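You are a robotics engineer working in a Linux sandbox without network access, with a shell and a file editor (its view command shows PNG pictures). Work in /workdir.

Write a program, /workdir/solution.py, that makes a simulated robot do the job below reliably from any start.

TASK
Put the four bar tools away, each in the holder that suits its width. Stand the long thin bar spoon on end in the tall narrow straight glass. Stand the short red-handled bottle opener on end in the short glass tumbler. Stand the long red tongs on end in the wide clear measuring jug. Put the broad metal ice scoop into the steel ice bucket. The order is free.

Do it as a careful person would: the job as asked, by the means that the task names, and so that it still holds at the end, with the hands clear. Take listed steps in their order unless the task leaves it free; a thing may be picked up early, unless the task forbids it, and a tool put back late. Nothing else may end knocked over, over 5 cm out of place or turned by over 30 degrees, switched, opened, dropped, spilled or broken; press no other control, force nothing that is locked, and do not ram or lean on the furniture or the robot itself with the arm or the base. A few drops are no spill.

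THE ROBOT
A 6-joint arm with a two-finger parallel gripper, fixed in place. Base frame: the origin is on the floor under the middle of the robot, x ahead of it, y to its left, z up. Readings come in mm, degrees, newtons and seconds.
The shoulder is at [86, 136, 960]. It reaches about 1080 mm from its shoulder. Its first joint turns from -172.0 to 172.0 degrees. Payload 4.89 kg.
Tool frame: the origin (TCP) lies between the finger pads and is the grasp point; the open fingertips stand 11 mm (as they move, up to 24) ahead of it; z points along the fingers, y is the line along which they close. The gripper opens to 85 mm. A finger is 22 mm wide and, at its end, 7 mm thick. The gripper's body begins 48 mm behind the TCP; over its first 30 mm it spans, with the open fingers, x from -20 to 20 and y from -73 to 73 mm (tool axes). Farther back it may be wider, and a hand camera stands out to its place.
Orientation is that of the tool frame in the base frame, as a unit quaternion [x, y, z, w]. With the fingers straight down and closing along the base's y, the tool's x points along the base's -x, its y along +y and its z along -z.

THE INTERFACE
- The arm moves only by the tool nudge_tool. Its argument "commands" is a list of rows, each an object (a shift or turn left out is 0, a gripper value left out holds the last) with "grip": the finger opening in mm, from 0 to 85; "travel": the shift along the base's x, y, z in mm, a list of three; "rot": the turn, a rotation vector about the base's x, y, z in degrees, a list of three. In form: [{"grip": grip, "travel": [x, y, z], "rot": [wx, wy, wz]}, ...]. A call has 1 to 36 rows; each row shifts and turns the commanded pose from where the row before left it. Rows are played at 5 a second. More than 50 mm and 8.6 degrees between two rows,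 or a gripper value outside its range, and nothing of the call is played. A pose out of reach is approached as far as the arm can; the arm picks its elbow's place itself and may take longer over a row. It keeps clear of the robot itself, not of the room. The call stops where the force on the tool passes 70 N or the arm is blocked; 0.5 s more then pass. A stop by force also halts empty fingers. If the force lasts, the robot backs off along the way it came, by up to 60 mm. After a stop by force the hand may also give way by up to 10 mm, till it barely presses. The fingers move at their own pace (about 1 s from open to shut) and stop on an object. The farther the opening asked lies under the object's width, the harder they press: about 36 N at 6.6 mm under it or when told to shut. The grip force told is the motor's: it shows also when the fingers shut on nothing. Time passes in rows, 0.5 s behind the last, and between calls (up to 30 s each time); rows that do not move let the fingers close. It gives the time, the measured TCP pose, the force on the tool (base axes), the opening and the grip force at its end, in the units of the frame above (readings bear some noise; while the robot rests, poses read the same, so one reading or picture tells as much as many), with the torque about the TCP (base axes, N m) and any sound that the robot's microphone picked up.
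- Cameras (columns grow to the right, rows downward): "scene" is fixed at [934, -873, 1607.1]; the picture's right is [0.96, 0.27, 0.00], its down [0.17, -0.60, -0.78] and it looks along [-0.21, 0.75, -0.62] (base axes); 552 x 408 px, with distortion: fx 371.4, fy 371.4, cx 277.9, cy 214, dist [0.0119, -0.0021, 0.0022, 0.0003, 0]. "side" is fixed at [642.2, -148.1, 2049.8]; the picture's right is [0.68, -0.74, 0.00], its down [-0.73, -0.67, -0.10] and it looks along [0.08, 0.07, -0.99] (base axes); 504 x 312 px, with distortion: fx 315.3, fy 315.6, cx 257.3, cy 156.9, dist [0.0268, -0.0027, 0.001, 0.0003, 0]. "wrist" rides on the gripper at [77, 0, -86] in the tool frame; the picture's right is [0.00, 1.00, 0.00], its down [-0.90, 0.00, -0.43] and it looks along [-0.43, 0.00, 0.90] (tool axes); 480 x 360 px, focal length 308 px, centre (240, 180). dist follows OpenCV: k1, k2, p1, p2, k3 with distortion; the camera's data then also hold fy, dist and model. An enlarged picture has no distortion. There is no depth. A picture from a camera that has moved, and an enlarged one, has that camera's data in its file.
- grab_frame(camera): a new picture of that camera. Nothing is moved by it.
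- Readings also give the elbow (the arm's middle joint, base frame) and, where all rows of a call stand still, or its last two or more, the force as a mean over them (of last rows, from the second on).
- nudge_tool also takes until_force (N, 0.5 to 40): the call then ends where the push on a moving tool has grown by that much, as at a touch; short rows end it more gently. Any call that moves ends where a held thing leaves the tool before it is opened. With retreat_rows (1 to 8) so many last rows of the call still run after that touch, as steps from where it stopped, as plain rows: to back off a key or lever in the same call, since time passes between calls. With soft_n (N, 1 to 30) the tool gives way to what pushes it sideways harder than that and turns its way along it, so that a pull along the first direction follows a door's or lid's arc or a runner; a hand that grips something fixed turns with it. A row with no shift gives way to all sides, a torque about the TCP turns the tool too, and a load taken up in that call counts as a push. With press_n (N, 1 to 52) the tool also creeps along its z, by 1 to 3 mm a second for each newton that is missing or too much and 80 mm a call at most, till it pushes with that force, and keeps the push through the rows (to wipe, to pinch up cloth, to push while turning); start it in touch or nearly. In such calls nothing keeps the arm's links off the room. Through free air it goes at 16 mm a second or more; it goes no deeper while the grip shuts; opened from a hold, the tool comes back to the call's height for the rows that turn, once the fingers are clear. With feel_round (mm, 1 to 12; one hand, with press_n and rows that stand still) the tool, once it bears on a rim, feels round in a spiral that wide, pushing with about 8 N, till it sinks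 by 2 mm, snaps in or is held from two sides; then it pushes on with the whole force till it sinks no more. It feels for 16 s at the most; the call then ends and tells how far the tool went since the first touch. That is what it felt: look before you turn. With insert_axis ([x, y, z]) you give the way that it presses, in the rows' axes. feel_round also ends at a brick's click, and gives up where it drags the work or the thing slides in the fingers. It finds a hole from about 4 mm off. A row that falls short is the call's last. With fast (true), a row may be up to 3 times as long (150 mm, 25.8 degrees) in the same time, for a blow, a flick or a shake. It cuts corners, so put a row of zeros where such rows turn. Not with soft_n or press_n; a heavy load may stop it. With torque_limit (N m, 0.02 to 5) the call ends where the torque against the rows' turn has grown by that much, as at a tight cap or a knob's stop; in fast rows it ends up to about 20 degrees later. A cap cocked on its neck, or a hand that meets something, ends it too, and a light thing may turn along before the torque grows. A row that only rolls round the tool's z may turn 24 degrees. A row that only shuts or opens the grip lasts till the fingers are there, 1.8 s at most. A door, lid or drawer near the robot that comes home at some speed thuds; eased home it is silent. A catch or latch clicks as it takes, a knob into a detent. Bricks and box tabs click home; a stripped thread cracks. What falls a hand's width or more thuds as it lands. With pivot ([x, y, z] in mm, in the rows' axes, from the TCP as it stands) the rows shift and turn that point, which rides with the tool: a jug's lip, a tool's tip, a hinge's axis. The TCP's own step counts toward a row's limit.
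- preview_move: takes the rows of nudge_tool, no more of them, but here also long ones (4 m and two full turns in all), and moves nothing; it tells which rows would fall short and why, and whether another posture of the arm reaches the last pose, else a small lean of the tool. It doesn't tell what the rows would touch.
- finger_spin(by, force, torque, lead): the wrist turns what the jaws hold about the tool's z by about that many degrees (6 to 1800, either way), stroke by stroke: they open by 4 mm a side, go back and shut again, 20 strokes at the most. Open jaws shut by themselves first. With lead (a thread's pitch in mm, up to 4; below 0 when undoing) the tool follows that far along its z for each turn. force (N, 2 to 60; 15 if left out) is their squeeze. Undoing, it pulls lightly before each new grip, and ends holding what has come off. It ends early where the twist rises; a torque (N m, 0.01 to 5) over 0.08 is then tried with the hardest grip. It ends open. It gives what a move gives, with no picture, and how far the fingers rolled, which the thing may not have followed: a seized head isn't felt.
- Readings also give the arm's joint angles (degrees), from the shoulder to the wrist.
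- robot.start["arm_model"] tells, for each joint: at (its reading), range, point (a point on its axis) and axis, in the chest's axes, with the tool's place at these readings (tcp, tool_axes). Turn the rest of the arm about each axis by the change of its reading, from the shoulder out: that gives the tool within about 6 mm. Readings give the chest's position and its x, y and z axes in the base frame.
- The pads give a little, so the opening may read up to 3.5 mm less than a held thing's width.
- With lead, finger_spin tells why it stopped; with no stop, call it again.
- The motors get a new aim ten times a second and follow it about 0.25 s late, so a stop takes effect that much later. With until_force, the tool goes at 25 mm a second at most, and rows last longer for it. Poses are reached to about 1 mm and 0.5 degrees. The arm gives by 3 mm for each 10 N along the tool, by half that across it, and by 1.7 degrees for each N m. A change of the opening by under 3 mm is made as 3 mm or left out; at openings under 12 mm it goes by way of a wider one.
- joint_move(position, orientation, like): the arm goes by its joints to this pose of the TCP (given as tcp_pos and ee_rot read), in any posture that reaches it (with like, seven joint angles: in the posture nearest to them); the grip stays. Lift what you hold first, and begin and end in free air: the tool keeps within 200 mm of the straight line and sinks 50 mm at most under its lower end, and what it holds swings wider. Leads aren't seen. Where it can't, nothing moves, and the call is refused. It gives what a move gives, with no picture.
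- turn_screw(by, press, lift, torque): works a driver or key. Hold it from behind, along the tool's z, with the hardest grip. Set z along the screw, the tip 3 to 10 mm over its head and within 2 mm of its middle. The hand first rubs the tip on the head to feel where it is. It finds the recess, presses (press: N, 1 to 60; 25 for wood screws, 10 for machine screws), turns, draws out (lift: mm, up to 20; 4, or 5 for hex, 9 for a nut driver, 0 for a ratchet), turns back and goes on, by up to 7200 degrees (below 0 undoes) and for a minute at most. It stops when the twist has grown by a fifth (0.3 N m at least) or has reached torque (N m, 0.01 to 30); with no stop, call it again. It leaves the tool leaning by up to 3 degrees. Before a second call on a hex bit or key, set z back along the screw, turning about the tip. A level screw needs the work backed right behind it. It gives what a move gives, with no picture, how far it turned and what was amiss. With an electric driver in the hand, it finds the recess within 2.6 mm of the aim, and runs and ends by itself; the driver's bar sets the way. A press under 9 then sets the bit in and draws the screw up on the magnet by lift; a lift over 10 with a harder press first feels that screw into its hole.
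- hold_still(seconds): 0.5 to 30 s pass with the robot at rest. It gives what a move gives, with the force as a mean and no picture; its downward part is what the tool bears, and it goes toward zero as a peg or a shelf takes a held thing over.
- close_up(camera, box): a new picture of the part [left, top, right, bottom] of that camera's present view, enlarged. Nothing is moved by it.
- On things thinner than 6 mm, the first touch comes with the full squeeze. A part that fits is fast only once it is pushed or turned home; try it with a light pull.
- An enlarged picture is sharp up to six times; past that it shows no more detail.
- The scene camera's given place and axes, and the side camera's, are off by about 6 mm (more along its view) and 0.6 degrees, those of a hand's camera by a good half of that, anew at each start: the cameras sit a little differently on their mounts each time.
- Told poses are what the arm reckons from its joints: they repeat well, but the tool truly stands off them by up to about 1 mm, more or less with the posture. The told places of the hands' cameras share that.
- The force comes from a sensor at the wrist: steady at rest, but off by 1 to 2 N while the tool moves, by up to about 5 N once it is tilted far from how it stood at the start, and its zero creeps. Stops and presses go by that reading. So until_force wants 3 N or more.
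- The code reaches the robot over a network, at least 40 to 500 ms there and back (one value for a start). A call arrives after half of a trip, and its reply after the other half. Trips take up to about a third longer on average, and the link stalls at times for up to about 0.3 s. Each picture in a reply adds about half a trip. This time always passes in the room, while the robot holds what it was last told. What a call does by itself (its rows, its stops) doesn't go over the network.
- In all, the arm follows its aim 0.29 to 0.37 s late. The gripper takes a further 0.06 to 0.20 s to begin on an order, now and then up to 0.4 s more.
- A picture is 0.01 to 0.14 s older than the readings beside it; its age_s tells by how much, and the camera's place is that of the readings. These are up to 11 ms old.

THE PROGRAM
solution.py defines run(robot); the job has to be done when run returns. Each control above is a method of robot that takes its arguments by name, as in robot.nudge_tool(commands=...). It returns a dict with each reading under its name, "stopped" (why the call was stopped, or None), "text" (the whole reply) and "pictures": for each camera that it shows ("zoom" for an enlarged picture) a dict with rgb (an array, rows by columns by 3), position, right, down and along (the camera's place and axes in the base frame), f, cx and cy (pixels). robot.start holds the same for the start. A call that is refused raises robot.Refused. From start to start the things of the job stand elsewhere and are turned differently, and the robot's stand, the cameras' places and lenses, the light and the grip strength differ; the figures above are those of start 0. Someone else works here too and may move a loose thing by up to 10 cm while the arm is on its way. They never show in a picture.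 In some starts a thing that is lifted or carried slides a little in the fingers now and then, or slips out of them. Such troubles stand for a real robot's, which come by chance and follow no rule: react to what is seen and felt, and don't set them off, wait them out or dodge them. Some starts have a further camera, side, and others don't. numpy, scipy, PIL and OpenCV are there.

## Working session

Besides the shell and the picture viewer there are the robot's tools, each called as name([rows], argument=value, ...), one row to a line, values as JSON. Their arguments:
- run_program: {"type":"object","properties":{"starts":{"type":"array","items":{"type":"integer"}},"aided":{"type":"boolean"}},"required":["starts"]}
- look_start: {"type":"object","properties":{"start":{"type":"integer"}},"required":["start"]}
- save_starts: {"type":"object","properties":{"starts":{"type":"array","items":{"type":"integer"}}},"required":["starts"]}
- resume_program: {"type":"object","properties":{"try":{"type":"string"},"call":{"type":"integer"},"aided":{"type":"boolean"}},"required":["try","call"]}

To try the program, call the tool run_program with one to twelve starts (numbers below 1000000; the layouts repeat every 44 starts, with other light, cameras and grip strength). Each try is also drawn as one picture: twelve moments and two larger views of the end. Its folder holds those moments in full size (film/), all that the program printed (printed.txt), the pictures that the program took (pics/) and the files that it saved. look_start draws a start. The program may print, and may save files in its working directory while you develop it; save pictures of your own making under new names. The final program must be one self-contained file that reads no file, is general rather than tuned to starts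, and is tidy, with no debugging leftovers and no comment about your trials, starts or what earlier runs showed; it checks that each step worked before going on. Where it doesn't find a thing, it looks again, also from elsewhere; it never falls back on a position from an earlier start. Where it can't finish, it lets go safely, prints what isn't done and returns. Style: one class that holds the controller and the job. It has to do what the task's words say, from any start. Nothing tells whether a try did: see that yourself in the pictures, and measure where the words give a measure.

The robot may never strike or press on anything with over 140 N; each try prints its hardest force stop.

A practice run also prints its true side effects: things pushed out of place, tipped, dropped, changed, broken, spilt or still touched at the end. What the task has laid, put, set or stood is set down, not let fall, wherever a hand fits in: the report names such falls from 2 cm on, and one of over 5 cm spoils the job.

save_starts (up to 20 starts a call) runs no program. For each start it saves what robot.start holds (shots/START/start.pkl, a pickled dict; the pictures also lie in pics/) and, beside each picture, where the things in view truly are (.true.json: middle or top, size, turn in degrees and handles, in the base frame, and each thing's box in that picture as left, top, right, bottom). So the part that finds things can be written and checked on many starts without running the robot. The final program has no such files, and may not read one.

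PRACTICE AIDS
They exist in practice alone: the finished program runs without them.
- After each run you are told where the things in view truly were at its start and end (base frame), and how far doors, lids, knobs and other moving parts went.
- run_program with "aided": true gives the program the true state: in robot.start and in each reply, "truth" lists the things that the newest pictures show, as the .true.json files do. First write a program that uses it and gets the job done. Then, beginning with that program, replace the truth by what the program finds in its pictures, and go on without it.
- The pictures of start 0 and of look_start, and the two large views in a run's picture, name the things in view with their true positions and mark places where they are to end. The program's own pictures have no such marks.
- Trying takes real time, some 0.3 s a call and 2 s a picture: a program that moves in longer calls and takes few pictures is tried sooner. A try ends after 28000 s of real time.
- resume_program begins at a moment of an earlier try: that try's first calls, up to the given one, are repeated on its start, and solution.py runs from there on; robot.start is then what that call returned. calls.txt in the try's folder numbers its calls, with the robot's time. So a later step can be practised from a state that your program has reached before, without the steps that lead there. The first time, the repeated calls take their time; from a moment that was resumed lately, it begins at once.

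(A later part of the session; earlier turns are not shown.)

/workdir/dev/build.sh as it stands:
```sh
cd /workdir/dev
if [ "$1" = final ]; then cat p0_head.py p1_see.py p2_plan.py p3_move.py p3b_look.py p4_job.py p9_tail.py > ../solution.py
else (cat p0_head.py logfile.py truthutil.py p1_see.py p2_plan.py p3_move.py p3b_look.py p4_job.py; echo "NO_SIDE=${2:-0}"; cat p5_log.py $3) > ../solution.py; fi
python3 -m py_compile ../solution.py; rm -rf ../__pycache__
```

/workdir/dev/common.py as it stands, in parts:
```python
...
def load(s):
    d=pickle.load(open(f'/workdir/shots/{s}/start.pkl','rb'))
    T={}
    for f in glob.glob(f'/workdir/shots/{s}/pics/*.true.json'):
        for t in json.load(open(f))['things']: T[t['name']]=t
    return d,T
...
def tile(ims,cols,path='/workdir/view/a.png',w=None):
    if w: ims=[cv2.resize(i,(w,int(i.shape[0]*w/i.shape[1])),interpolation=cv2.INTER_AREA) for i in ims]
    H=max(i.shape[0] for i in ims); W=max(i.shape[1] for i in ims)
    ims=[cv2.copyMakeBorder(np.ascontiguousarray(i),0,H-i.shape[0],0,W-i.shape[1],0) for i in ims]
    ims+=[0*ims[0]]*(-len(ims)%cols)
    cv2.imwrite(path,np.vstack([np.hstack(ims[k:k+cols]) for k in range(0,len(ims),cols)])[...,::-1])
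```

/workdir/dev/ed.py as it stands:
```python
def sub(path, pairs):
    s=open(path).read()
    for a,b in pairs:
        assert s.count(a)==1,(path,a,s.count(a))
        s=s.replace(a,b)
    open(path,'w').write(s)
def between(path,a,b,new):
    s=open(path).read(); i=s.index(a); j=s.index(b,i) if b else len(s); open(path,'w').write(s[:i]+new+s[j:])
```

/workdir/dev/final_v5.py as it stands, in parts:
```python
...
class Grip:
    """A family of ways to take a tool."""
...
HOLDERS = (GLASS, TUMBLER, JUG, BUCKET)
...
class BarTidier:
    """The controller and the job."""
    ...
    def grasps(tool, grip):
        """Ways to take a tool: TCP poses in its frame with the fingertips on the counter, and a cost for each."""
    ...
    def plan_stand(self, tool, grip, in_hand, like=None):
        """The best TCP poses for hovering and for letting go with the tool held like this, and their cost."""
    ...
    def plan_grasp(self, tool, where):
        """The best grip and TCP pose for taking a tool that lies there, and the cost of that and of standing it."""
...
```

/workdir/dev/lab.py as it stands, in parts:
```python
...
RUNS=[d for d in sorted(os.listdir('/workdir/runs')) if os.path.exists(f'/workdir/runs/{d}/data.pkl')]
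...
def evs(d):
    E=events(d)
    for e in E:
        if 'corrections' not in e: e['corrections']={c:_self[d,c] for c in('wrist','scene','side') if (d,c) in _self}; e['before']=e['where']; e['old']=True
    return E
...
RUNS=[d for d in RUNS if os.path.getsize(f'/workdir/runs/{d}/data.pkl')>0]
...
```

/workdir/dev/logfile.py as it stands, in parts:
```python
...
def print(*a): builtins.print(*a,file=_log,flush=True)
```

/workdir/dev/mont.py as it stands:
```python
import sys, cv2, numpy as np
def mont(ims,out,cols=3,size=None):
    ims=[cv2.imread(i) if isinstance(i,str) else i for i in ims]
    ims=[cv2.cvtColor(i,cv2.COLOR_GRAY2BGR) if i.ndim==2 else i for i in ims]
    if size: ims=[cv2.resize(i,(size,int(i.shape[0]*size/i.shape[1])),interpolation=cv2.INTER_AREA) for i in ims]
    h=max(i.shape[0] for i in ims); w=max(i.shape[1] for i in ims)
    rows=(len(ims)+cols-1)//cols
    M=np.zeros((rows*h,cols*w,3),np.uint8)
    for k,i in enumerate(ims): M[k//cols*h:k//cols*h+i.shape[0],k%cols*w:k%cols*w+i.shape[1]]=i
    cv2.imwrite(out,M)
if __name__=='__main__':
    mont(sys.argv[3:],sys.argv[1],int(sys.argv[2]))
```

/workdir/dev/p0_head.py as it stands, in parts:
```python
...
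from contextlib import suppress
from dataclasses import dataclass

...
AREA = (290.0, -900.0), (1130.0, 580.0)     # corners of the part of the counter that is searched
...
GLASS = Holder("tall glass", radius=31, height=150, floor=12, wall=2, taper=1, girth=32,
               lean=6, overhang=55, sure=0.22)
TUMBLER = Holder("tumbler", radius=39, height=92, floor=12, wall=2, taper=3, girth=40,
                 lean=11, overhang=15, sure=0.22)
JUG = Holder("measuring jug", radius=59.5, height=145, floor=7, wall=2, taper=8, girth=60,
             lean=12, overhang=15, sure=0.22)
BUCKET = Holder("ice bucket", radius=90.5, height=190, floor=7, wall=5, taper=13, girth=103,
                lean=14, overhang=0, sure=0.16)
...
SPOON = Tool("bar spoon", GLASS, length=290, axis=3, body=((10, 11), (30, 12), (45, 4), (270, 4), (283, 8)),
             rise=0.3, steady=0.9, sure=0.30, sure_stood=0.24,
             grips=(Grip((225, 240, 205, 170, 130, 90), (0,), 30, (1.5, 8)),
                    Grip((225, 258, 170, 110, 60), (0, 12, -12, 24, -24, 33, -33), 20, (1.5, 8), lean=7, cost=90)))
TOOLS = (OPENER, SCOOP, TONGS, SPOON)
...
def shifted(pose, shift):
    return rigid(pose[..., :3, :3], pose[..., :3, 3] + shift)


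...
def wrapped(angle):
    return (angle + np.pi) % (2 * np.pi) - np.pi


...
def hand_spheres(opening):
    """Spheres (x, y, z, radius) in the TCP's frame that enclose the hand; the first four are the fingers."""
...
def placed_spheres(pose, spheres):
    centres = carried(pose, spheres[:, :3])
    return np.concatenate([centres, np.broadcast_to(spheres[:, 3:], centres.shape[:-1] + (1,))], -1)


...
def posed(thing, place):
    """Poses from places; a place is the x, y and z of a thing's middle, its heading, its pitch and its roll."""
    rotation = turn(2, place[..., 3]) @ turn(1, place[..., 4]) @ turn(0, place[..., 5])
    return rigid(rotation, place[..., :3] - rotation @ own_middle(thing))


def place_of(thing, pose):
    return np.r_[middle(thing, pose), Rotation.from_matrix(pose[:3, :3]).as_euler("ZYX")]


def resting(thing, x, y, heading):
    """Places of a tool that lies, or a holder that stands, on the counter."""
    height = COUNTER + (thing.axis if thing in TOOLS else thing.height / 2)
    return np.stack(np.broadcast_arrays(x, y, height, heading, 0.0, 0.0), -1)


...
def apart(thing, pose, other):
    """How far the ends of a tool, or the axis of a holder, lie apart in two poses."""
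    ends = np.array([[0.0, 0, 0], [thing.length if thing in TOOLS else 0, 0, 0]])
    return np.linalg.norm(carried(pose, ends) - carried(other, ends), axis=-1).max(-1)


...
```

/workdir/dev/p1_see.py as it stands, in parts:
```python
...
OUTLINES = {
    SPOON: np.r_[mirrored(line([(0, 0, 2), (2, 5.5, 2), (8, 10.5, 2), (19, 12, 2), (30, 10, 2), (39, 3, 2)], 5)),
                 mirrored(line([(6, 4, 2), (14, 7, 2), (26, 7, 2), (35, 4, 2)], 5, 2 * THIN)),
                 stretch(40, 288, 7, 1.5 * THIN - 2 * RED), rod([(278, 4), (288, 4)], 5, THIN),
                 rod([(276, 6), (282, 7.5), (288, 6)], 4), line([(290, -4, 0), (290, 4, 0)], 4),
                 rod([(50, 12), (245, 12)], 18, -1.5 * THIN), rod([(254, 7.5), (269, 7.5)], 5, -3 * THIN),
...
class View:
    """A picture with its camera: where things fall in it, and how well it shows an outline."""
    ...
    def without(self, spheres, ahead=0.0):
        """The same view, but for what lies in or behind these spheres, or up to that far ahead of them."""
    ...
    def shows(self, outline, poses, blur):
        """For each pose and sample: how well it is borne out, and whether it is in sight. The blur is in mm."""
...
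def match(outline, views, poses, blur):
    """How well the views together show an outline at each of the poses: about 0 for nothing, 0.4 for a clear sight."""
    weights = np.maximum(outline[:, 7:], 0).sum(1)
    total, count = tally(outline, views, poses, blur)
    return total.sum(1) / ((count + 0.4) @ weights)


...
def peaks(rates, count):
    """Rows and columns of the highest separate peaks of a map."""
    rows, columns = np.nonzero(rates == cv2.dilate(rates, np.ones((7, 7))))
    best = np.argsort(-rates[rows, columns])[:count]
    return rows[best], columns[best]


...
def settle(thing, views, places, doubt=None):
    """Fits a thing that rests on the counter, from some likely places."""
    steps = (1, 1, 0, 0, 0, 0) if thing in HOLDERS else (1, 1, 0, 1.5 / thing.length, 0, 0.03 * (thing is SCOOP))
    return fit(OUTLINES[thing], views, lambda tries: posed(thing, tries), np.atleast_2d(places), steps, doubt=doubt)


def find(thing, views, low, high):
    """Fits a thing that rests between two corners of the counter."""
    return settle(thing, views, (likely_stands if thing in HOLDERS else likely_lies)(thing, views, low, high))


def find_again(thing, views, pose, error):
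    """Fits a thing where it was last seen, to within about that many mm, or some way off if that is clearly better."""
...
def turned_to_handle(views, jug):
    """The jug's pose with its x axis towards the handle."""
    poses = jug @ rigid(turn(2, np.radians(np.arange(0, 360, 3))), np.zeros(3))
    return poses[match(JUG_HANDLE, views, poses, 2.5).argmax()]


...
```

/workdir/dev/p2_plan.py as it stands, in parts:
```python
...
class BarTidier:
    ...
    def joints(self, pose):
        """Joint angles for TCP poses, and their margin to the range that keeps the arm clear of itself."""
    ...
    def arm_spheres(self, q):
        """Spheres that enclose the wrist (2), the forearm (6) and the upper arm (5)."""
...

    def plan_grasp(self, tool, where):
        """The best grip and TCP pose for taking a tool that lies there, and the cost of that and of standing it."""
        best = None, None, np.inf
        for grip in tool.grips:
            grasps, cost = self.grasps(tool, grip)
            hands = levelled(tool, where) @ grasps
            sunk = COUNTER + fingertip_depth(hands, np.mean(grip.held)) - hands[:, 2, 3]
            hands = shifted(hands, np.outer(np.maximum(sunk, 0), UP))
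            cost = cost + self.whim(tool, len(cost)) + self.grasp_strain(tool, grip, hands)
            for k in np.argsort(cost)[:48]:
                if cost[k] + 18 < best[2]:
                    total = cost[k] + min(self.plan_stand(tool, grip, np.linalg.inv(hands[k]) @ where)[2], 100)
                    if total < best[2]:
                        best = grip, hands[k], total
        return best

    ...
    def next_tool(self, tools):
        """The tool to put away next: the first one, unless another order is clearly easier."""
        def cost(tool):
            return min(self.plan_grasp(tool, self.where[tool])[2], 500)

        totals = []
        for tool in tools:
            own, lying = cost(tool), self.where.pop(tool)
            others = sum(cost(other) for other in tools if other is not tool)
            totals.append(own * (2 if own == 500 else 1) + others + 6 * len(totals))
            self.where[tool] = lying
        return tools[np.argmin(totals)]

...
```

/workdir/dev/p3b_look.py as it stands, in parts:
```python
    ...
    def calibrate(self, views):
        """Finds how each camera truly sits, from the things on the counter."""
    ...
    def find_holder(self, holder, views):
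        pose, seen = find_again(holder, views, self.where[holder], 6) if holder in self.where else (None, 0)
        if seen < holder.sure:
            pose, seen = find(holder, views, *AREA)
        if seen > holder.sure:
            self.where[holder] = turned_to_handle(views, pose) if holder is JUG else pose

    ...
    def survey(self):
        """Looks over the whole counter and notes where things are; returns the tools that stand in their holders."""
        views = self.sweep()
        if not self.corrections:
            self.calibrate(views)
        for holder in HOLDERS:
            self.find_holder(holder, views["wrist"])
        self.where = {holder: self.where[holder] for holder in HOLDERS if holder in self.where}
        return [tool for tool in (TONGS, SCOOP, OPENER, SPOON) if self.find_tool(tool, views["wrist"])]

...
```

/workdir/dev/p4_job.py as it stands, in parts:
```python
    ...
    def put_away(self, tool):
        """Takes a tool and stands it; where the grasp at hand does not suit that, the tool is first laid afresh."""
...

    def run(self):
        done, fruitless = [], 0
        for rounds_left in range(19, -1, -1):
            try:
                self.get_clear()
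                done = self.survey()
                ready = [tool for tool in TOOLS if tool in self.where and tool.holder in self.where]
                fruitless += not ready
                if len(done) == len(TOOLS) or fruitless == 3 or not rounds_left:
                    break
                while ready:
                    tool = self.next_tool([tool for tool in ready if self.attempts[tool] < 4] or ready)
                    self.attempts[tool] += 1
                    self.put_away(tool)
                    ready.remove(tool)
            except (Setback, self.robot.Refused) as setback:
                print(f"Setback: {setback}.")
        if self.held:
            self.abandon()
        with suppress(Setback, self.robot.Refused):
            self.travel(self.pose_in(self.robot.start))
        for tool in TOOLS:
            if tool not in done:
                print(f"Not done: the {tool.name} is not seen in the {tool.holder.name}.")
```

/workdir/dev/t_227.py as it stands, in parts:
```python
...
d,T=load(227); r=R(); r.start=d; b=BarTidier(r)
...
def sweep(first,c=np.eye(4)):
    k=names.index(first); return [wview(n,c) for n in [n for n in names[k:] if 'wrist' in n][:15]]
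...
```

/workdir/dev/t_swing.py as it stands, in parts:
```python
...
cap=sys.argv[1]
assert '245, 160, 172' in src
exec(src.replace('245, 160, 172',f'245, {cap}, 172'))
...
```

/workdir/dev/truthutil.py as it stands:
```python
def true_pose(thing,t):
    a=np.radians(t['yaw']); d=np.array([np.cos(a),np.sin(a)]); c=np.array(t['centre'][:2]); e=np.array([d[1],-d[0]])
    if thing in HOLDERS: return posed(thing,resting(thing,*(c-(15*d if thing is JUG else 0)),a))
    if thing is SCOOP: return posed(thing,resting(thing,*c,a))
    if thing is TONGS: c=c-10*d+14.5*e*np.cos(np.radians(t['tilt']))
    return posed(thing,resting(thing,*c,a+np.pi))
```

```bash
cd /workdir/dev; cat > t_227b.py <<'EOF'
from t_227 import *
C=pickle.load(open('/tmp/c227.pkl','rb')); print(C['wrist'].round(3))
for first in ('003_wrist','053_wrist','193_wrist','231_wrist','269_wrist'):
    V=sweep(first,C['wrist'])
    for t in (GLASS,TUMBLER,JUG,BUCKET,SPOON):
        true=true_pose(t,T[t.name])
        p,s=find(t,V,*AREA); p2,s2=settle(t,V,place_of(t,true))
        print(first,t.name[-5:],'found',place_of(t,p)[:2].round(),round(s,3),'at truth',place_of(t,p2)[:2].round(),round(s2,3))
ims=[]
V=sweep('003_wrist',C['wrist']); true=true_pose(GLASS,T['tall glass'])
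for v in V:
    if v.shows(OUTLINES[GLASS],true[None],4.)[1].mean()>.4: ims.append(v.rgb); print(match(OUTLINES[GLASS],[v],true[None],1.6))
tile(ims[:6],3)
EOF
python3 t_227b.py; rm -rf __pycache__
```

```text
[[ 1.000e+00 -4.000e-03 -3.000e-03 -9.620e-01]
 [ 4.000e-03  1.000e+00 -9.000e-03  7.130e-01]
 [ 3.000e-03  9.000e-03  1.000e+00  4.131e+00]
 [ 0.000e+00  0.000e+00  0.000e+00  1.000e+00]]
003_wrist glass found [311.  30.] 0.14 at truth [ 963. -378.] 0.261
003_wrist mbler found [ 715. -366.] 0.458 at truth [ 715. -365.] 0.477
003_wrist g jug found [ 892. -171.] 0.389 at truth [ 892. -172.] 0.381
003_wrist ucket found [930. 237.] 0.347 at truth [930. 237.] 0.337
003_wrist spoon found [ 530. -464.] 0.362 at truth [ 530. -464.] 0.368
053_wrist glass found [ 960. -378.] 0.249 at truth [ 960. -379.] 0.253
053_wrist mbler found [ 716. -365.] 0.464 at truth [ 715. -366.] 0.481
053_wrist g jug found [ 892. -171.] 0.353 at truth [ 892. -171.] 0.346
053_wrist ucket found [930. 237.] 0.331 at truth [930. 237.] 0.337
053_wrist spoon found [ 529. -464.] 0.353 at truth [ 529. -464.] 0.359
193_wrist glass found [382.  91.] 0.16 at truth [ 965. -381.] 0.237
193_wrist mbler found [ 716. -366.] 0.327 at truth [ 714. -364.] 0.336
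193_wrist g jug found [ 892. -171.] 0.297 at truth [ 891. -171.] 0.279
193_wrist ucket found [929. 236.] 0.317 at truth [929. 236.] 0.321
193_wrist spoon found [ 530. -463.] 0.365 at truth [ 529. -463.] 0.372
231_wrist glass found [311.  29.] 0.168 at truth [ 961. -378.] 0.267
231_wrist mbler found [ 714. -364.] 0.352 at truth [ 714. -364.] 0.36
231_wrist g jug found [ 892. -171.] 0.301 at truth [ 892. -171.] 0.287
231_wrist ucket found [929. 237.] 0.327 at truth [929. 237.] 0.328
231_wrist spoon found [ 532. -464.] 0.374 at truth [ 532. -464.] 0.38
269_wrist glass found [ 961. -378.] 0.245 at truth [ 960. -378.] 0.247
269_wrist mbler found [ 714. -364.] 0.346 at truth [ 714. -363.] 0.358
269_wrist g jug found [ 892. -171.] 0.279 at truth [ 892. -171.] 0.278
269_wrist ucket found [929. 237.] 0.329 at truth [929. 237.] 0.327
269_wrist spoon found [ 529. -463.] 0.358 at truth [ 529. -463.] 0.364
[0.13770733]
[0.09517133]
[0.2342814]
[0.17099939]
[0.15929624]
```

View /workdir/view/a.png

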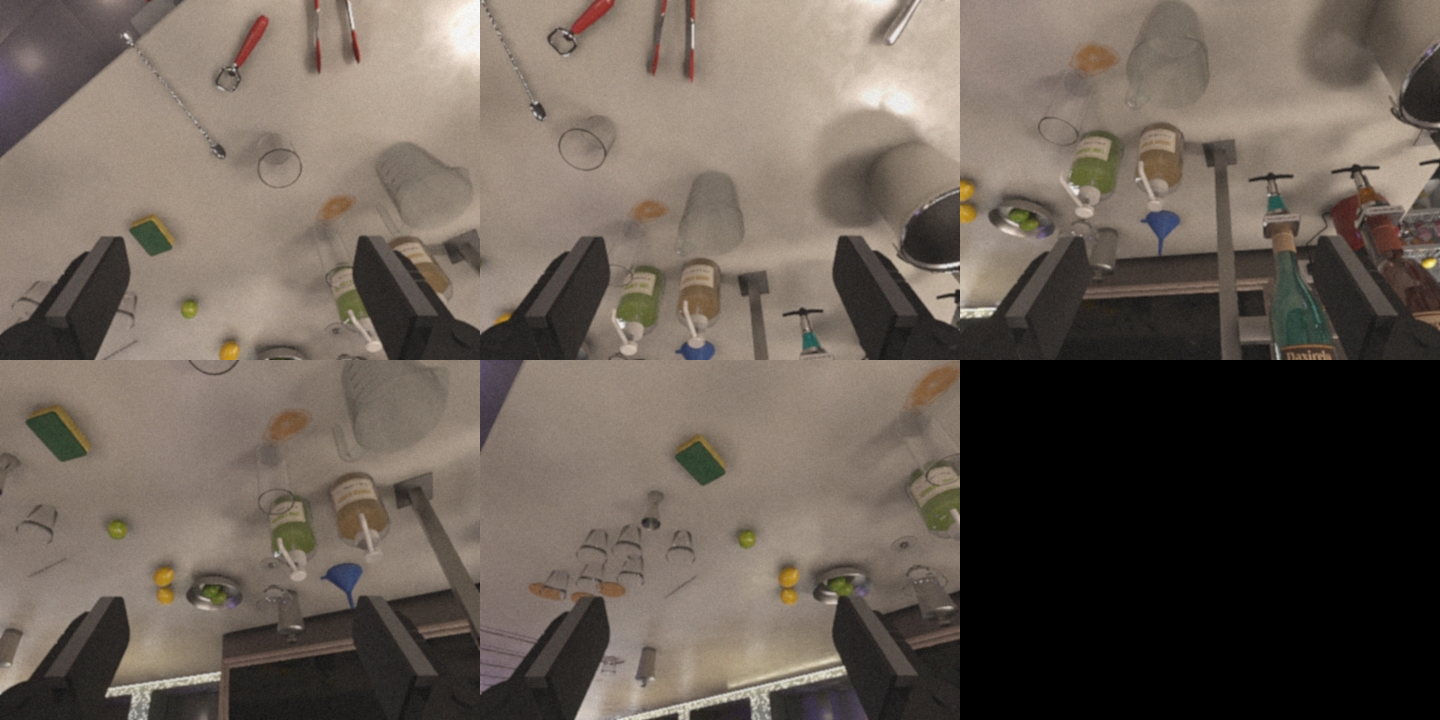

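```bash
cd /workdir/dev; cat > t_227c.py <<'EOF'
from common import *
for f in ('final_v4.py','final_v5.py'):
    exec(open(f).read()+open('truthutil.py').read())
    class R: pass
    d,T=load(227); r=R(); r.start=d; b=BarTidier(r)
    b.where={t:true_pose(t,T[t.name]) for t in HOLDERS}
    b.where[SPOON]=true_pose(SPOON,T['bar spoon'])
    print(f)
    for g in SPOON.grips:
        for place in g.places:
            row=[]
            for slant in sorted(set(g.slants)|{45}):
                G,c=b.grasps(SPOON,Grip((place,),(slant,),g.opening,g.held))
                row.append(f"{slant}:"+'/'.join('%.0f'%b.plan_stand(SPOON,g,np.linalg.inv(x))[2] for x in G))
            print(g.cost,place,' '.join(row))
    print(b.plan_grasp(SPOON,b.where[SPOON])[2])
EOF
python3 t_227c.py; rm -rf __pycache__
```

```text
final_v4.py
0 225 0:inf/inf 45:17/17
0 240 0:inf/inf 45:17/17
0 205 0:inf/inf 45:18/18
0 170 0:inf/inf 45:25/25
0 130 0:inf/inf 45:inf/inf
0 90 0:inf/inf 45:inf/inf
90 225 -33:inf/inf -24:inf/inf -12:inf/inf 0:inf/inf 12:73/73 24:33/33 33:18/20 45:17/17
90 258 -33:inf/inf -24:inf/inf -12:inf/inf 0:inf/inf 12:49/49 24:17/21 33:16/18 45:17/17
90 170 -33:inf/inf -24:inf/inf -12:inf/inf 0:inf/inf 12:inf/inf 24:51/51 33:39/37 45:25/25
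90 110 -33:inf/inf -24:inf/inf -12:inf/inf 0:inf/inf 12:inf/inf 24:inf/inf 33:inf/inf 45:inf/inf
90 60 -33:inf/inf -24:inf/inf -12:inf/inf 0:inf/inf 12:inf/inf 24:inf/inf 33:inf/inf 45:inf/inf
112.46580550553756
final_v5.py
0 225 0:inf/inf 45:17/17
0 240 0:inf/inf 45:17/17
0 205 0:inf/inf 45:18/18
0 170 0:inf/inf 45:25/25
0 130 0:inf/inf 45:inf/inf
0 90 0:inf/inf 45:inf/inf
90 225 -33:inf/inf -24:inf/inf -12:inf/inf 0:inf/inf 12:73/73 24:33/33 33:18/20 45:17/17
90 258 -33:inf/inf -24:inf/inf -12:inf/inf 0:inf/inf 12:49/49 24:17/21 33:16/18 45:17/17
90 170 -33:inf/inf -24:inf/inf -12:inf/inf 0:inf/inf 12:inf/inf 24:51/51 33:39/37 45:25/25
90 110 -33:inf/inf -24:inf/inf -12:inf/inf 0:inf/inf 12:inf/inf 24:inf/inf 33:inf/inf 45:inf/inf
90 60 -33:inf/inf -24:inf/inf -12:inf/inf 0:inf/inf 12:inf/inf 24:inf/inf 33:inf/inf 45:inf/inf
112.46580550553756
```

```bash
cd /workdir/dev; cat > g_data.py <<'EOF'
import sys,os,json,re,time
from common import *
exec(open('/workdir/dev/p0_head.py').read()+open('/workdir/dev/p1_see.py').read()+open('/workdir/dev/p2_plan.py').read()+open('/workdir/dev/p3_move.py').read()+open('/workdir/dev/p3b_look.py').read()+open('/workdir/dev/truthutil.py').read())
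class R: pass
_d=load(0)[0]; _r=R(); _r.start=_d; BOT=BarTidier(_r)
MOUNT=np.linalg.inv(BOT.pose)@View(_d['pictures']['wrist']).told
FINAL=[d for d in sorted(os.listdir('/workdir/runs')) if os.path.exists(f'/workdir/runs/{d}/solution.py') and 'class Logged' not in open(f'/workdir/runs/{d}/solution.py').read() and 'def sweep' in open(f'/workdir/runs/{d}/solution.py').read() and 'def fk' not in open(f'/workdir/runs/{d}/solution.py').read() and len(os.listdir(f'/workdir/runs/{d}/pics'))>100]
def first_survey(run,C=None):
    P=f'/workdir/runs/{run}/pics/'
    names=sorted([f[:-4] for f in os.listdir(P) if f.endswith('png') and not f.startswith('000')],key=lambda f:int(f.split('_')[0]))
    def pic(n): return dict(json.load(open(P+n+'.json')),rgb=cv2.imread(P+n+'.png')[...,::-1].copy())
    C=C or {}
    out={'wrist':[]}; fixed=['scene','side']
    for n in names:
        if len(out['wrist'])==15: break
        if 'wrist' in n:
            v=View(pic(n),C.get('wrist',np.eye(4))); hand=v.told@np.linalg.inv(MOUNT)
            out['wrist'].append(v.without(placed_spheres(hand,hand_spheres(85))[:12]))
        else:
            c=fixed.pop(0); out[c]=[View(pic(n),C.get(c,np.eye(4))).without(np.r_[placed_spheres(hand,hand_spheres(85)),BOT.arm_spheres(BOT.joints(hand)[0])])]
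    return out
def truth(run): return load(int(run.split('start')[1])%44)[1]
if __name__=='__main__':
    k=int(sys.argv[1]); res={}
    for run in FINAL[k::2]:
        V=first_survey(run); T=truth(run)
        b=BarTidier(_r); b.fixed_cameras=lambda: [c for c in ('scene','side') if c in V]
        b.calibrate(V); res[run]=b.corrections
        pickle.dump(res,open(f'gcal{k}.pkl','wb'))
EOF
export OMP_NUM_THREADS=1 OPENBLAS_NUM_THREADS=1; python3 -c "
from g_data import *
print(len(FINAL),FINAL[:3],FINAL[-3:])"; (python3 g_data.py 0 & python3 g_data.py 1; wait)
```

```text
Traceback (most recent call last):
  File "<string>", line 2, in <module>
    from g_data import *
  File "/workdir/dev/g_data.py", line 7, in <module>
    FINAL=[d for d in sorted(os.listdir('/workdir/runs')) if os.path.exists(f'/workdir/runs/{d}/solution.py') and 'class Logged' not in open(f'/workdir/runs/{d}/solution.py').read() and 'def sweep' in open(f'/workdir/runs/{d}/solution.py').read() and 'def fk' not in open(f'/workdir/runs/{d}/solution.py').read() and len(os.listdir(f'/workdir/runs/{d}/pics'))>100]
                                                                                                                                                                                                                                                                                                                                 ~~~~~~~~~~^^^^^^^^^^^^^^^^^^^^^^^^^^^
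FileNotFoundError: [Errno 2] No such file or directory: '/workdir/runs/034_start214/pics'
Traceback (most recent call last):
  File "/workdir/dev/g_data.py", line 7, in <module>
    FINAL=[d for d in sorted(os.listdir('/workdir/runs')) if os.path.exists(f'/workdir/runs/{d}/solution.py') and 'class Logged' not in open(f'/workdir/runs/{d}/solution.py').read() and 'def sweep' in open(f'/workdir/runs/{d}/solution.py').read() and 'def fk' not in open(f'/workdir/runs/{d}/solution.py').read() and len(os.listdir(f'/workdir/runs/{d}/pics'))>100]
                                                                                                                                                                                                                                                                                                                                 ~~~~~~~~~~^^^^^^^^^^^^^^^^^^^^^^^^^^^
FileNotFoundError: [Errno 2] No such file or directory: '/workdir/runs/034_start214/pics'
Traceback (most recent call last):
  File "/workdir/dev/g_data.py", line 7, in <module>
    FINAL=[d for d in sorted(os.listdir('/workdir/runs')) if os.path.exists(f'/workdir/runs/{d}/solution.py') and 'class Logged' not in open(f'/workdir/runs/{d}/solution.py').read() and 'def sweep' in open(f'/workdir/runs/{d}/solution.py').read() and 'def fk' not in open(f'/workdir/runs/{d}/solution.py').read() and len(os.listdir(f'/workdir/runs/{d}/pics'))>100]
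                                                                                                                                                                                                                                                                                                                                 ~~~~~~~~~~^^^^^^^^^^^^^^^^^^^^^^^^^^^
FileNotFoundError: [Errno 2] No such file or directory: '/workdir/runs/034_start214/pics'
```

```bash
cd /workdir/dev; sed -i "s|if os.path.exists(f'/workdir/runs/{d}/solution.py') and|if os.path.exists(f'/workdir/runs/{d}/pics') and os.path.exists(f'/workdir/runs/{d}/solution.py') and|" g_data.py
export OMP_NUM_THREADS=1 OPENBLAS_NUM_THREADS=1; python3 -c "
from g_data import *
print(len(FINAL),FINAL[:3],FINAL[-3:])"; (python3 g_data.py 0 & python3 g_data.py 1; wait)
```

```text
84 ['016_start133', '016_start134', '016_start135'] ['036_start260', '036_start262', '036_start263']
Still running in the background as job /tmp/bash_jobs.1000/b6e58c82b11d (pid 30531).
```

```bash
cd /workdir/dev; cp p2_plan.py /tmp/p2_old.py; PYTHONPATH=. python3 - <<'EOF'
from ed import sub
sub('p2_plan.py', [('''    def plan_grasp(self, tool, where):
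        """The best grip and TCP pose for taking a tool that lies there, and the cost of that and of standing it."""
        best = None, None, np.inf
''', '''    def least_cost(self, tool):
        """The cost of taking and standing a tool that lies so freely that any grasp can be had."""
        best = np.inf
        for grip in tool.grips:
            grasps, cost = self.grasps(tool, replace(grip, lean=0))
            for k in np.argsort(cost):
                if cost[k] + 25 < best:
                    best = min(best, cost[k] + self.plan_stand(tool, grip, np.linalg.inv(grasps[k]))[2])
        return best

    def plan_grasp(self, tool, where):
        """The best grip and TCP pose for taking a tool that lies there, and the cost of that and of standing it.

        Where a grasp does not suit the holder, the cost is that of laying the tool afresh for one that does.
        """
        best = None, None, np.inf
        afresh = 75 + min(self.least_cost(tool), 400)
'''),
("np.linalg.inv(hands[k]) @ where)[2], 100)", "np.linalg.inv(hands[k]) @ where)[2], afresh)")])
sub('p0_head.py', [("from dataclasses import dataclass", "from dataclasses import dataclass, replace")])
EOF
cat > t_last.py <<'EOF'
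import sys,time
from common import load
exec(open('p0_head.py').read()+open('p2_plan.py').read()+open('truthutil.py').read())
class R: pass
rng=np.random.default_rng(int(sys.argv[1]))
for s in range(44):
    d,T=load(s); r=R(); r.start=d; b=BarTidier(r)
    H={t:true_pose(t,T[t.name]) for t in HOLDERS}
    if int(sys.argv[1]):
        for _ in range(100):
            h=HOLDERS[rng.integers(4)]; a=rng.uniform(0,7); P=shifted(H[h],np.r_[np.cos(a),np.sin(a),0]*rng.uniform(50,100))
            if P[0,3]<1030 and all(np.linalg.norm(P[:2,3]-H[o][:2,3])>h.girth+o.girth+15 for o in HOLDERS if o is not h): H[h]=P; break
    out=[]; t0=time.time()
    for t in TOOLS:
        b.where=dict(H); b.where[t]=true_pose(t,T[t.name]); out.append(b.least_cost(t))
    if max(out)>45: print(s,np.round(out),f'{time.time()-t0:.1f}s',flush=True)
EOF
export OMP_NUM_THREADS=1 OPENBLAS_NUM_THREADS=1; for k in 0 1 2; do echo "-- $k"; python3 t_last.py $k; done
```

```text
-- 0
2 [inf 25. 25. 20.] 1.7s
5 [40. 50. 26. 24.] 2.5s
7 [ 23.  26.  25. 116.] 0.7s
8 [inf 25. 28. 20.] 1.7s
11 [103.  25.  24.  21.] 1.3s
13 [64. 26. 25. 18.] 1.4s
15 [65. 26. 25. 22.] 0.7s
19 [23. 67. 25. 25.] 0.7s
25 [23. 58. 24. 29.] 0.4s
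28 [23. 41. 25. 50.] 0.8s
32 [inf 27. 27. 22.] 1.1s
37 [65. 26. 25. 22.] 1.6s
43 [ 23.  26.  25. 116.] 0.8s
-- 1
2 [inf 26. 25. 20.] 2.4s
5 [36. 56. 26. 24.] 1.3s
8 [187.  25.  22.  20.] 1.3s
9 [23. 48. 25. 27.] 0.3s
11 [82. 25. 21. 21.] 0.7s
13 [60. 41. 25. 18.] 1.1s
25 [23. 58. 24. 24.] 0.6s
28 [23. 41. 25. 66.] 0.5s
32 [inf 27. 21. 19.] 1.1s
36 [inf 26. 23. 20.] 2.7s
37 [79. 26. 25. 27.] 1.1s
-- 2
2 [inf 26. 25. 20.] 2.3s
5 [inf 41. 25. 24.] 3.2s
7 [ 23.  26.  25. 116.] 1.1s
8 [inf 25. 28. 20.] 1.9s
11 [82. 25. 24. 20.] 1.3s
13 [54. 26. 25. 18.] 1.3s
14 [23. 33. 20. 47.] 0.9s
15 [65. 26. 25. 22.] 1.0s
20 [ 23.  26.  25. 134.] 1.4s
28 [23. 41. 21. 50.] 1.5s
32 [inf 27. 26. 22.] 1.8s
33 [23. 58. 27. 21.] 0.8s
37 [inf 26. 25. 29.] 2.4s
```

```bash
cd /workdir/dev; cat > g_eval.py <<'EOF'
from g_data import *
CAL={**pickle.load(open('gcal0.pkl','rb')),**pickle.load(open('gcal1.pkl','rb'))}
def grid(holder,views,blur,sub):
    low,high=AREA
    x, y = np.meshgrid(np.arange(low[0], high[0], 7), np.arange(low[1], high[1], 7))
    places = resting(holder, x, y, 0)
    rates = match(OUTLINES[holder][::sub], views, posed(holder, places).reshape(-1, 4, 4), blur)
    return places[peaks(rates.reshape(x.shape), 40)]
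if __name__=='__main__':
    k=int(sys.argv[1]); res={}
    for run in FINAL[k::2]:
        V=first_survey(run,CAL[run]); T=truth(run); W=V['wrist']; A=W+V['scene']+V.get('side',[])
        for h in HOLDERS:
            true=place_of(h,true_pose(h,T[h.name])); row=[]
            for views in (W,A):
                c=grid(h,views,4.5,2); dist=np.linalg.norm(c[:,:2]-true[:2],axis=1)
                rank=int(np.argmax(dist<14)) if (dist<14).any() else 99
                p,s=settle(h,views,true); err=np.linalg.norm(p[:2,3]-true[:2])
                fp,fs=settle(h,views,c[dist>30])
                row.append((rank,s,err,fs,*fp[:2,3]))
            res[run,h.name]=np.array(row)
        pickle.dump(res,open(f'/tmp/geval{k}.pkl','wb'))
EOF
python3 -c "
import pickle
print([len(pickle.load(open(f'gcal{k}.pkl','rb'))) for k in (0,1)])"
```

```text
[42, 42]
```

```bash
cd /workdir/dev; export OMP_NUM_THREADS=1 OPENBLAS_NUM_THREADS=1; (python3 g_eval.py 0 & python3 g_eval.py 1; wait); cat > g_show.py <<'EOF'
import pickle,numpy as np
np.set_printoptions(precision=2,suppress=True,linewidth=200)
R={**pickle.load(open('/tmp/geval0.pkl','rb')),**pickle.load(open('/tmp/geval1.pkl','rb'))}
for n in ('tall glass','tumbler','measuring jug','ice bucket'):
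    K=[k for k in R if k[1]==n]; A=np.array([R[k] for k in K])
    for j,w in enumerate(('wrist','all')):
        a=A[:,j]; print(n,w,'ranks',np.sort(a[:,0])[-6:],'true',np.sort(a[:,1])[:6],'err',np.sort(a[:,2])[[len(a)//2,-3,-2,-1]].round(1),'false',np.sort(a[:,3])[-5:],'margin',np.sort(a[:,1]-a[:,3])[:4])
    for i in np.argsort(A[:,0,1]-A[:,0,3])[:3]: print('   ',K[i][0],A[i,0],A[i,1])
EOF
python3 g_show.py
```

```text
tall glass wrist ranks [ 0.  0.  2.  3.  4. 14.] true [0.26 0.31 0.33 0.35 0.36 0.39] err [1.5 3.7 3.8 4.7] false [0.2  0.2  0.2  0.21 0.21] margin [0.1  0.14 0.15 0.16]
tall glass all ranks [0. 0. 0. 0. 0. 0.] true [0.33 0.35 0.35 0.35 0.38 0.41] err [1.4 3.7 4.8 5.8] false [0.16 0.16 0.16 0.17 0.19] margin [0.2  0.21 0.22 0.22]
    036_start227 [ 14.     0.26   3.66   0.15 311.5   26.78] [  0.     0.33   5.8    0.13 285.16  36.15]
    022_start209 [   0.      0.31    1.66    0.17  288.98 -107.71] [   0.      0.35    1.69    0.14  329.03 -881.29]
    033_start215 [  3.     0.35   1.82   0.2  310.73  30.56] [   0.      0.35    2.06    0.13 1070.92  138.23]
tumbler wrist ranks [0. 0. 0. 1. 1. 4.] true [0.35 0.36 0.39 0.39 0.39 0.4 ] err [1.5 4.2 4.3 4.4] false [0.23 0.23 0.23 0.23 0.24] margin [0.16 0.16 0.17 0.18]
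tumbler all ranks [0. 0. 0. 0. 0. 0.] true [0.37 0.38 0.4  0.4  0.41 0.42] err [1.4 4.2 4.2 5. ] false [0.22 0.22 0.22 0.23 0.23] margin [0.2  0.2  0.21 0.22]
    022_start173 [   4.      0.39    2.71    0.23 1124.32 -351.74] [   0.      0.4     2.36    0.19 1122.99 -199.38]
    033_start223 [   1.      0.39    4.31    0.23 1072.65 -353.22] [   0.      0.4     4.2     0.21 1073.24 -352.04]
    031_start178 [   0.      0.36    3.71    0.19 1069.88 -356.98] [   0.      0.38    3.84    0.16 1069.46 -202.55]
measuring jug wrist ranks [0. 0. 0. 0. 0. 0.] true [0.33 0.36 0.37 0.38 0.4  0.4 ] err [1.3 3.5 3.5 4.6] false [0.2  0.2  0.2  0.2  0.21] margin [0.18 0.2  0.21 0.22]
measuring jug all ranks [0. 0. 0. 0. 0. 0.] true [0.36 0.39 0.42 0.42 0.43 0.43] err [1.2 3.3 3.8 4.4] false [0.17 0.17 0.17 0.18 0.19] margin [0.24 0.26 0.27 0.27]
    033_start220 [  0.     0.33   1.23   0.15 300.33  28.35] [  0.     0.36   1.25   0.1  366.6  353.58]
    023_start190 [  0.     0.37   1.2    0.17 287.2   31.08] [   0.      0.42    1.13    0.14  993.01 -268.24]
    033_start219 [  0.     0.4    1.5    0.19 309.22  26.09] [   0.      0.43    1.46    0.14 1086.81 -206.68]
ice bucket wrist ranks [0. 0. 0. 0. 0. 0.] true [0.27 0.29 0.29 0.32 0.32 0.32] err [1.5 3.5 3.9 4. ] false [0.14 0.14 0.14 0.15 0.15] margin [0.17 0.17 0.19 0.19]
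ice bucket all ranks [0. 0. 0. 0. 0. 0.] true [0.31 0.32 0.32 0.33 0.33 0.33] err [1.5 3.4 3.6 4. ] false [0.12 0.13 0.13 0.14 0.14] margin [0.2  0.22 0.23 0.23]
    017_start150 [  0.     0.29   3.95   0.12 303.48   0.98] [  0.     0.32   3.95   0.08 289.41 103.91]
    033_start220 [  0.     0.29   1.92   0.11 339.65  11.35] [  0.     0.32   1.78   0.09 331.67 -74.66]
    031_start206 [   0.      0.27    0.8     0.09 1031.71 -748.06] [   0.      0.31    0.33    0.08 1089.09  -30.22]
```

```bash
cd /workdir/dev; PYTHONPATH=. python3 - <<'EOF'
from ed import sub
sub('p3b_look.py', [('''            self.find_holder(holder, views["wrist"])
''','''            self.find_holder(holder, sum(views.values(), []))
''')])
sub('p2_plan.py', [('''        """The tool to put away next: the first one, unless another order is clearly easier."""''',
 '''        """The tool to put away next: the first one, unless it keeps failing or another order is clearly easier."""'''),
 ('''            totals.append(own * (2 if own == 500 else 1) + others + 6 * len(totals))
''','''            reluctance = 6 * len(totals) + 40 * max(self.attempts[tool] - 3, 0)
            totals.append(own * (2 if own == 500 else 1) + others + reluctance)
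''')])
sub('p4_job.py', [('''    def run(self):
        done, fruitless = [], 0
''','''    def put_all_away(self, tools):
        while tools:
            tool = self.next_tool(tools)
            self.attempts[tool] += 1
            self.put_away(tool)
            tools.remove(tool)

    def run(self):
        """Surveys the counter and puts away what lies there, until all is done. An unseen thing is sought first."""
        done, searches = [], 0
'''),
('''                fruitless += not ready
                if len(done) == len(TOOLS) or fruitless == 3 or not rounds_left:
                    break
                while ready:
                    tool = self.next_tool([tool for tool in ready if self.attempts[tool] < 4] or ready)
                    self.attempts[tool] += 1
                    self.put_away(tool)
                    ready.remove(tool)
''','''                searches = searches + 1 if len(done + ready) < len(TOOLS) else 0
                if len(done) == len(TOOLS) or (searches > 4 and not ready) or not rounds_left:
                    break
                if searches not in (1, 2):
                    self.put_all_away(ready)
''')])
EOF
cat > g_later.py <<'EOF'
from lab import *
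out=[]
runs=[d for d in RUNS if d[:3]>='012']
for d in runs[int(sys.argv[1])::2]:
    for k,e in enumerate([e for e in evs(d) if e['tag']=='survey']):
        if not k or not all(h.name in e['before'] for h in HOLDERS): continue
        W=views(e,('wrist',))[:15]; A=W+views(e,('scene',))[:1]+views(e,('side',))[:1]
        for h in HOLDERS:
            true=true_pose(h,e['truth'][h.name]); row=[]
            for V in (W,A):
                p,s=find_again(h,V,e['before'][h.name],6)
                a=abs(np.degrees(wrapped(place_of(h,turned_to_handle(V,p))[3]-place_of(h,true)[3]))) if h is JUG else 0
                row+=[s,apart(h,p,true),a]
            out.append((d,k,h.name,row))
    pickle.dump(out,open(f'/tmp/later{sys.argv[1]}.pkl','wb'))
EOF
export OMP_NUM_THREADS=1 OPENBLAS_NUM_THREADS=1; (timeout 500 python3 g_later.py 0 & timeout 500 python3 g_later.py 1; wait); python3 - <<'EOF'
import pickle,numpy as np
np.set_printoptions(precision=2,suppress=True,linewidth=200)
O=pickle.load(open('/tmp/later0.pkl','rb'))+pickle.load(open('/tmp/later1.pkl','rb'))
for n in ('tall glass','tumbler','measuring jug','ice bucket'):
    A=np.array([o[3] for o in O if o[2]==n])
    for j,w in ((0,'wrist'),(3,'all')): print(n,len(A),w,'score',np.sort(A[:,j])[:5],'err',np.median(A[:,j+1]).round(1),np.sort(A[:,j+1])[-4:].round(1),'handle',np.sort(A[:,j+2])[-4:].round())
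EOF
python3 t_swing.py 144 2>&1 | tail -1
```

```text
tall glass 207 wrist score [0. 0. 0. 0. 0.] err 1.5 [3.6 3.8 5.4 5.4] handle [0. 0. 0. 0.]
tall glass 207 all score [0. 0. 0. 0. 0.] err 1.4 [3.7 3.9 4.9 5.2] handle [0. 0. 0. 0.]
tumbler 207 wrist score [0. 0. 0. 0. 0.] err 1.6 [4.8 4.8 4.8 4.9] handle [0. 0. 0. 0.]
tumbler 207 all score [0. 0. 0. 0. 0.] err 1.4 [4.4 4.4 4.4 4.5] handle [0. 0. 0. 0.]
measuring jug 207 wrist score [0. 0. 0. 0. 0.] err 1.3 [3.4 3.4 3.9 3.9] handle [168. 168. 174. 174.]
measuring jug 207 all score [0. 0. 0. 0. 0.] err 1.3 [3.3 3.4 3.5 3.9] handle [ 62.  62. 106. 159.]
ice bucket 207 wrist score [0. 0. 0. 0. 0.] err 1.5 [3.4 3.6 3.6 3.7] handle [0. 0. 0. 0.]
ice bucket 207 all score [0. 0. 0. 0. 0.] err 1.5 [3.5 3.6 3.6 3.7] handle [0. 0. 0. 0.]
AssertionError
```

```bash
cd /workdir/dev; python3 - <<'EOF'
import pickle,numpy as np
np.set_printoptions(precision=2,suppress=True,linewidth=200)
O=pickle.load(open('/tmp/later0.pkl','rb'))+pickle.load(open('/tmp/later1.pkl','rb'))
print('empty',[(o[0],o[1]) for o in O if o[3][0]==0 and o[2]=='tumbler'])
for n in ('tall glass','tumbler','measuring jug','ice bucket'):
    A=np.array([o[3] for o in O if o[2]==n and o[3][0]>0.01])
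    for j,w in ((0,'wrist'),(3,'all')): print(n,len(A),w,'score',np.sort(A[:,j])[:6],'handle',np.sort(A[:,j+2])[-10:].round())
for o in O:
    if o[2]=='measuring jug' and o[3][0]>0.01 and max(o[3][2],o[3][5])>20: print(o[0],o[1],np.array(o[3]))
EOF
sed -i "s/assert '245, 160, 172' in src//" t_swing.py; export OMP_NUM_THREADS=1 OPENBLAS_NUM_THREADS=1; time python3 t_swing.py 144 > /tmp/s144b.txt 2>&1;  paste -d'\n' /tmp/s144.txt /tmp/s144b.txt | sed -E 's/ s[0-9]+//g' | uniq -u
```

```text
empty [('026_start12', 1), ('026_start210', 2), ('026_start210', 3), ('026_start210', 4), ('026_start210', 5), ('026_start210', 6), ('027_start12', 1), ('027_start16', 1), ('027_start2', 1), ('027_start30', 1), ('030_start11', 1), ('030_start210', 2), ('030_start32', 1), ('032_start186', 2), ('026_start2', 1), ('026_start5', 3), ('027_start14', 2), ('027_start14', 3), ('027_start14', 4), ('027_start19', 1), ('027_start26', 1), ('027_start7', 3), ('027_start7', 4), ('030_start138', 4), ('030_start23', 2), ('030_start7', 1), ('030_start7', 2), ('030_start7', 3), ('032_start187', 1)]
tall glass 178 wrist score [0.34 0.37 0.38 0.38 0.38 0.38] handle [0. 0. 0. 0. 0. 0. 0. 0. 0. 0.]
tall glass 178 all score [0.36 0.36 0.37 0.37 0.38 0.39] handle [0. 0. 0. 0. 0. 0. 0. 0. 0. 0.]
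tumbler 178 wrist score [0.29 0.32 0.35 0.35 0.35 0.35] handle [0. 0. 0. 0. 0. 0. 0. 0. 0. 0.]
tumbler 178 all score [0.31 0.34 0.34 0.35 0.35 0.35] handle [0. 0. 0. 0. 0. 0. 0. 0. 0. 0.]
measuring jug 178 wrist score [0.29 0.31 0.32 0.32 0.33 0.33] handle [ 65. 106. 156. 156. 156. 159. 168. 168. 174. 174.]
measuring jug 178 all score [0.31 0.31 0.32 0.32 0.33 0.33] handle [ 21.  21.  32.  33.  36.  36.  39.  53. 106. 159.]
ice bucket 178 wrist score [0.31 0.31 0.31 0.31 0.31 0.31] handle [0. 0. 0. 0. 0. 0. 0. 0. 0. 0.]
ice bucket 178 all score [0.32 0.33 0.33 0.33 0.33 0.33] handle [0. 0. 0. 0. 0. 0. 0. 0. 0. 0.]
012_start14 1 [ 0.38  3.86 65.    0.41  3.85  1.  ]
012_start14 2 [ 0.29  3.9  53.    0.32  3.46 53.  ]
012_start8 1 [ 0.37  0.8  42.    0.37  1.06  0.  ]
012_start8 2 [ 0.38  0.94 21.    0.38  1.01 21.  ]
012_start8 3 [ 0.37  1.12 39.    0.37  1.11  0.  ]
012_start8 5 [ 0.37  0.96 45.    0.37  1.18 33.  ]
012_start8 6 [ 0.38  1.43 36.    0.38  1.4  36.  ]
012_start8 7 [ 0.37  1.13 42.    0.37  1.08  0.  ]
012_start8 10 [ 0.36  0.74 39.    0.37  1.   39.  ]
012_start8 11 [ 0.38  0.59 21.    0.38  0.72 21.  ]
012_start8 12 [ 0.37  0.78 36.    0.37  0.91 36.  ]
012_start8 13 [ 0.38  0.94 21.    0.38  1.04 21.  ]
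012_start8 14 [ 0.38  1.13 21.    0.38  1.05 21.  ]
013_start17 1 [  0.38   0.86 106.     0.37   0.95 106.  ]
013_start5 1 [ 0.39  1.7  32.    0.4   1.68 32.  ]
032_start186 1 [ 0.34  3.36 44.    0.37  3.06  2.  ]
014_start24 2 [  0.35   1.32 168.     0.36   1.23   0.  ]
014_start24 4 [  0.34   0.94 156.     0.35   0.55   0.  ]
014_start24 8 [  0.33   0.82 174.     0.34   0.77   0.  ]
014_start24 9 [  0.33   0.69 156.     0.34   0.62 159.  ]
014_start24 11 [  0.34   1.05 159.     0.35   0.55   0.  ]
014_start24 12 [  0.34   0.64 156.     0.35   0.8    0.  ]
014_start24 13 [  0.32   0.75 174.     0.34   0.77   0.  ]
014_start24 14 [  0.35   1.42 168.     0.36   1.18   0.  ]
Still running in the background as job /tmp/bash_jobs.1000/74fc4fb4bcd5 (pid 30647).
```

```bash
tail -n +34 /tmp/bash_jobs.1000/74fc4fb4bcd5/stdout; cat /tmp/bash_jobs.1000/74fc4fb4bcd5/stderr; grep -c . /tmp/s144b.txt; cat /workdir/dev/x_force.py
```

```text
23 ner c23|oop c28|ngs c20|RELAY spoon inf>48|oon c36
23 ner c23|oop c28|ngs c20|oon* c15
32 RELAY pener inf>84|ner c69|RELAY scoop inf>40|oop c25|ngs c18|oon c22
32 RELAY pener 99>84|ner c69|RELAY scoop inf>40|oop c25|ngs c18|oon c22

real	15m49.547s
user	15m17.811s
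sys	0m10.733s
44

class Forced(Logged):
    def __init__(s,robot):
        Logged.__init__(s,robot); s.picked=set(); s.force=False
        T={t['name']:t for t in robot.start['truth']}; s.mode={ -370:0 }.get(0, int(T['tongs']['centre'][0])%2); print('# 0 mode',s.mode)
    def grasps(s,tool,grip):
        G,c=BarTidier.grasps(tool,grip)
        if s.force:
            k=tool.grips.index(grip); lean=np.abs(np.degrees(np.arcsin(G[:,2,1]))); slant=np.abs(np.degrees(np.arcsin(G[:,0,2])))
            if s.mode==0 or tool is TONGS: ok=(k==1)&(lean>grip.lean-1)
            elif tool is SPOON: ok=(k==1)&(slant>20)
            else: ok=np.full(len(c),k==2)
            c=np.where(ok,c-grip.cost,c+400)
        return G,c
    def pick(s,tool):
        s.force=tool not in s.picked and s.attempts[tool]<3
        try: Logged.pick(s,tool); s.picked.add(tool)
        finally: s.force=False
def run(robot): Forced(robot).run()
```

```bash
cd /workdir/dev; PYTHONPATH=. python3 - <<'EOF'
from ed import sub
sub('p2_plan.py', [("afresh = 75 + min(self.least_cost(tool), 400)","afresh = np.clip(50 + self.least_cost(tool), 100, 475)")])
EOF
cat > x_last.py <<'EOF'

class Last(Logged):
    def next_tool(s,tools): return tools[0]
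def run(robot): Last(robot).run()
EOF
sh build.sh dev 0 x_last.py; rm -rf __pycache__; cat logfile.py
```

```text
_log=open('log.txt','w')
import builtins
def print(*a): builtins.print(*a,file=_log,flush=True)
```

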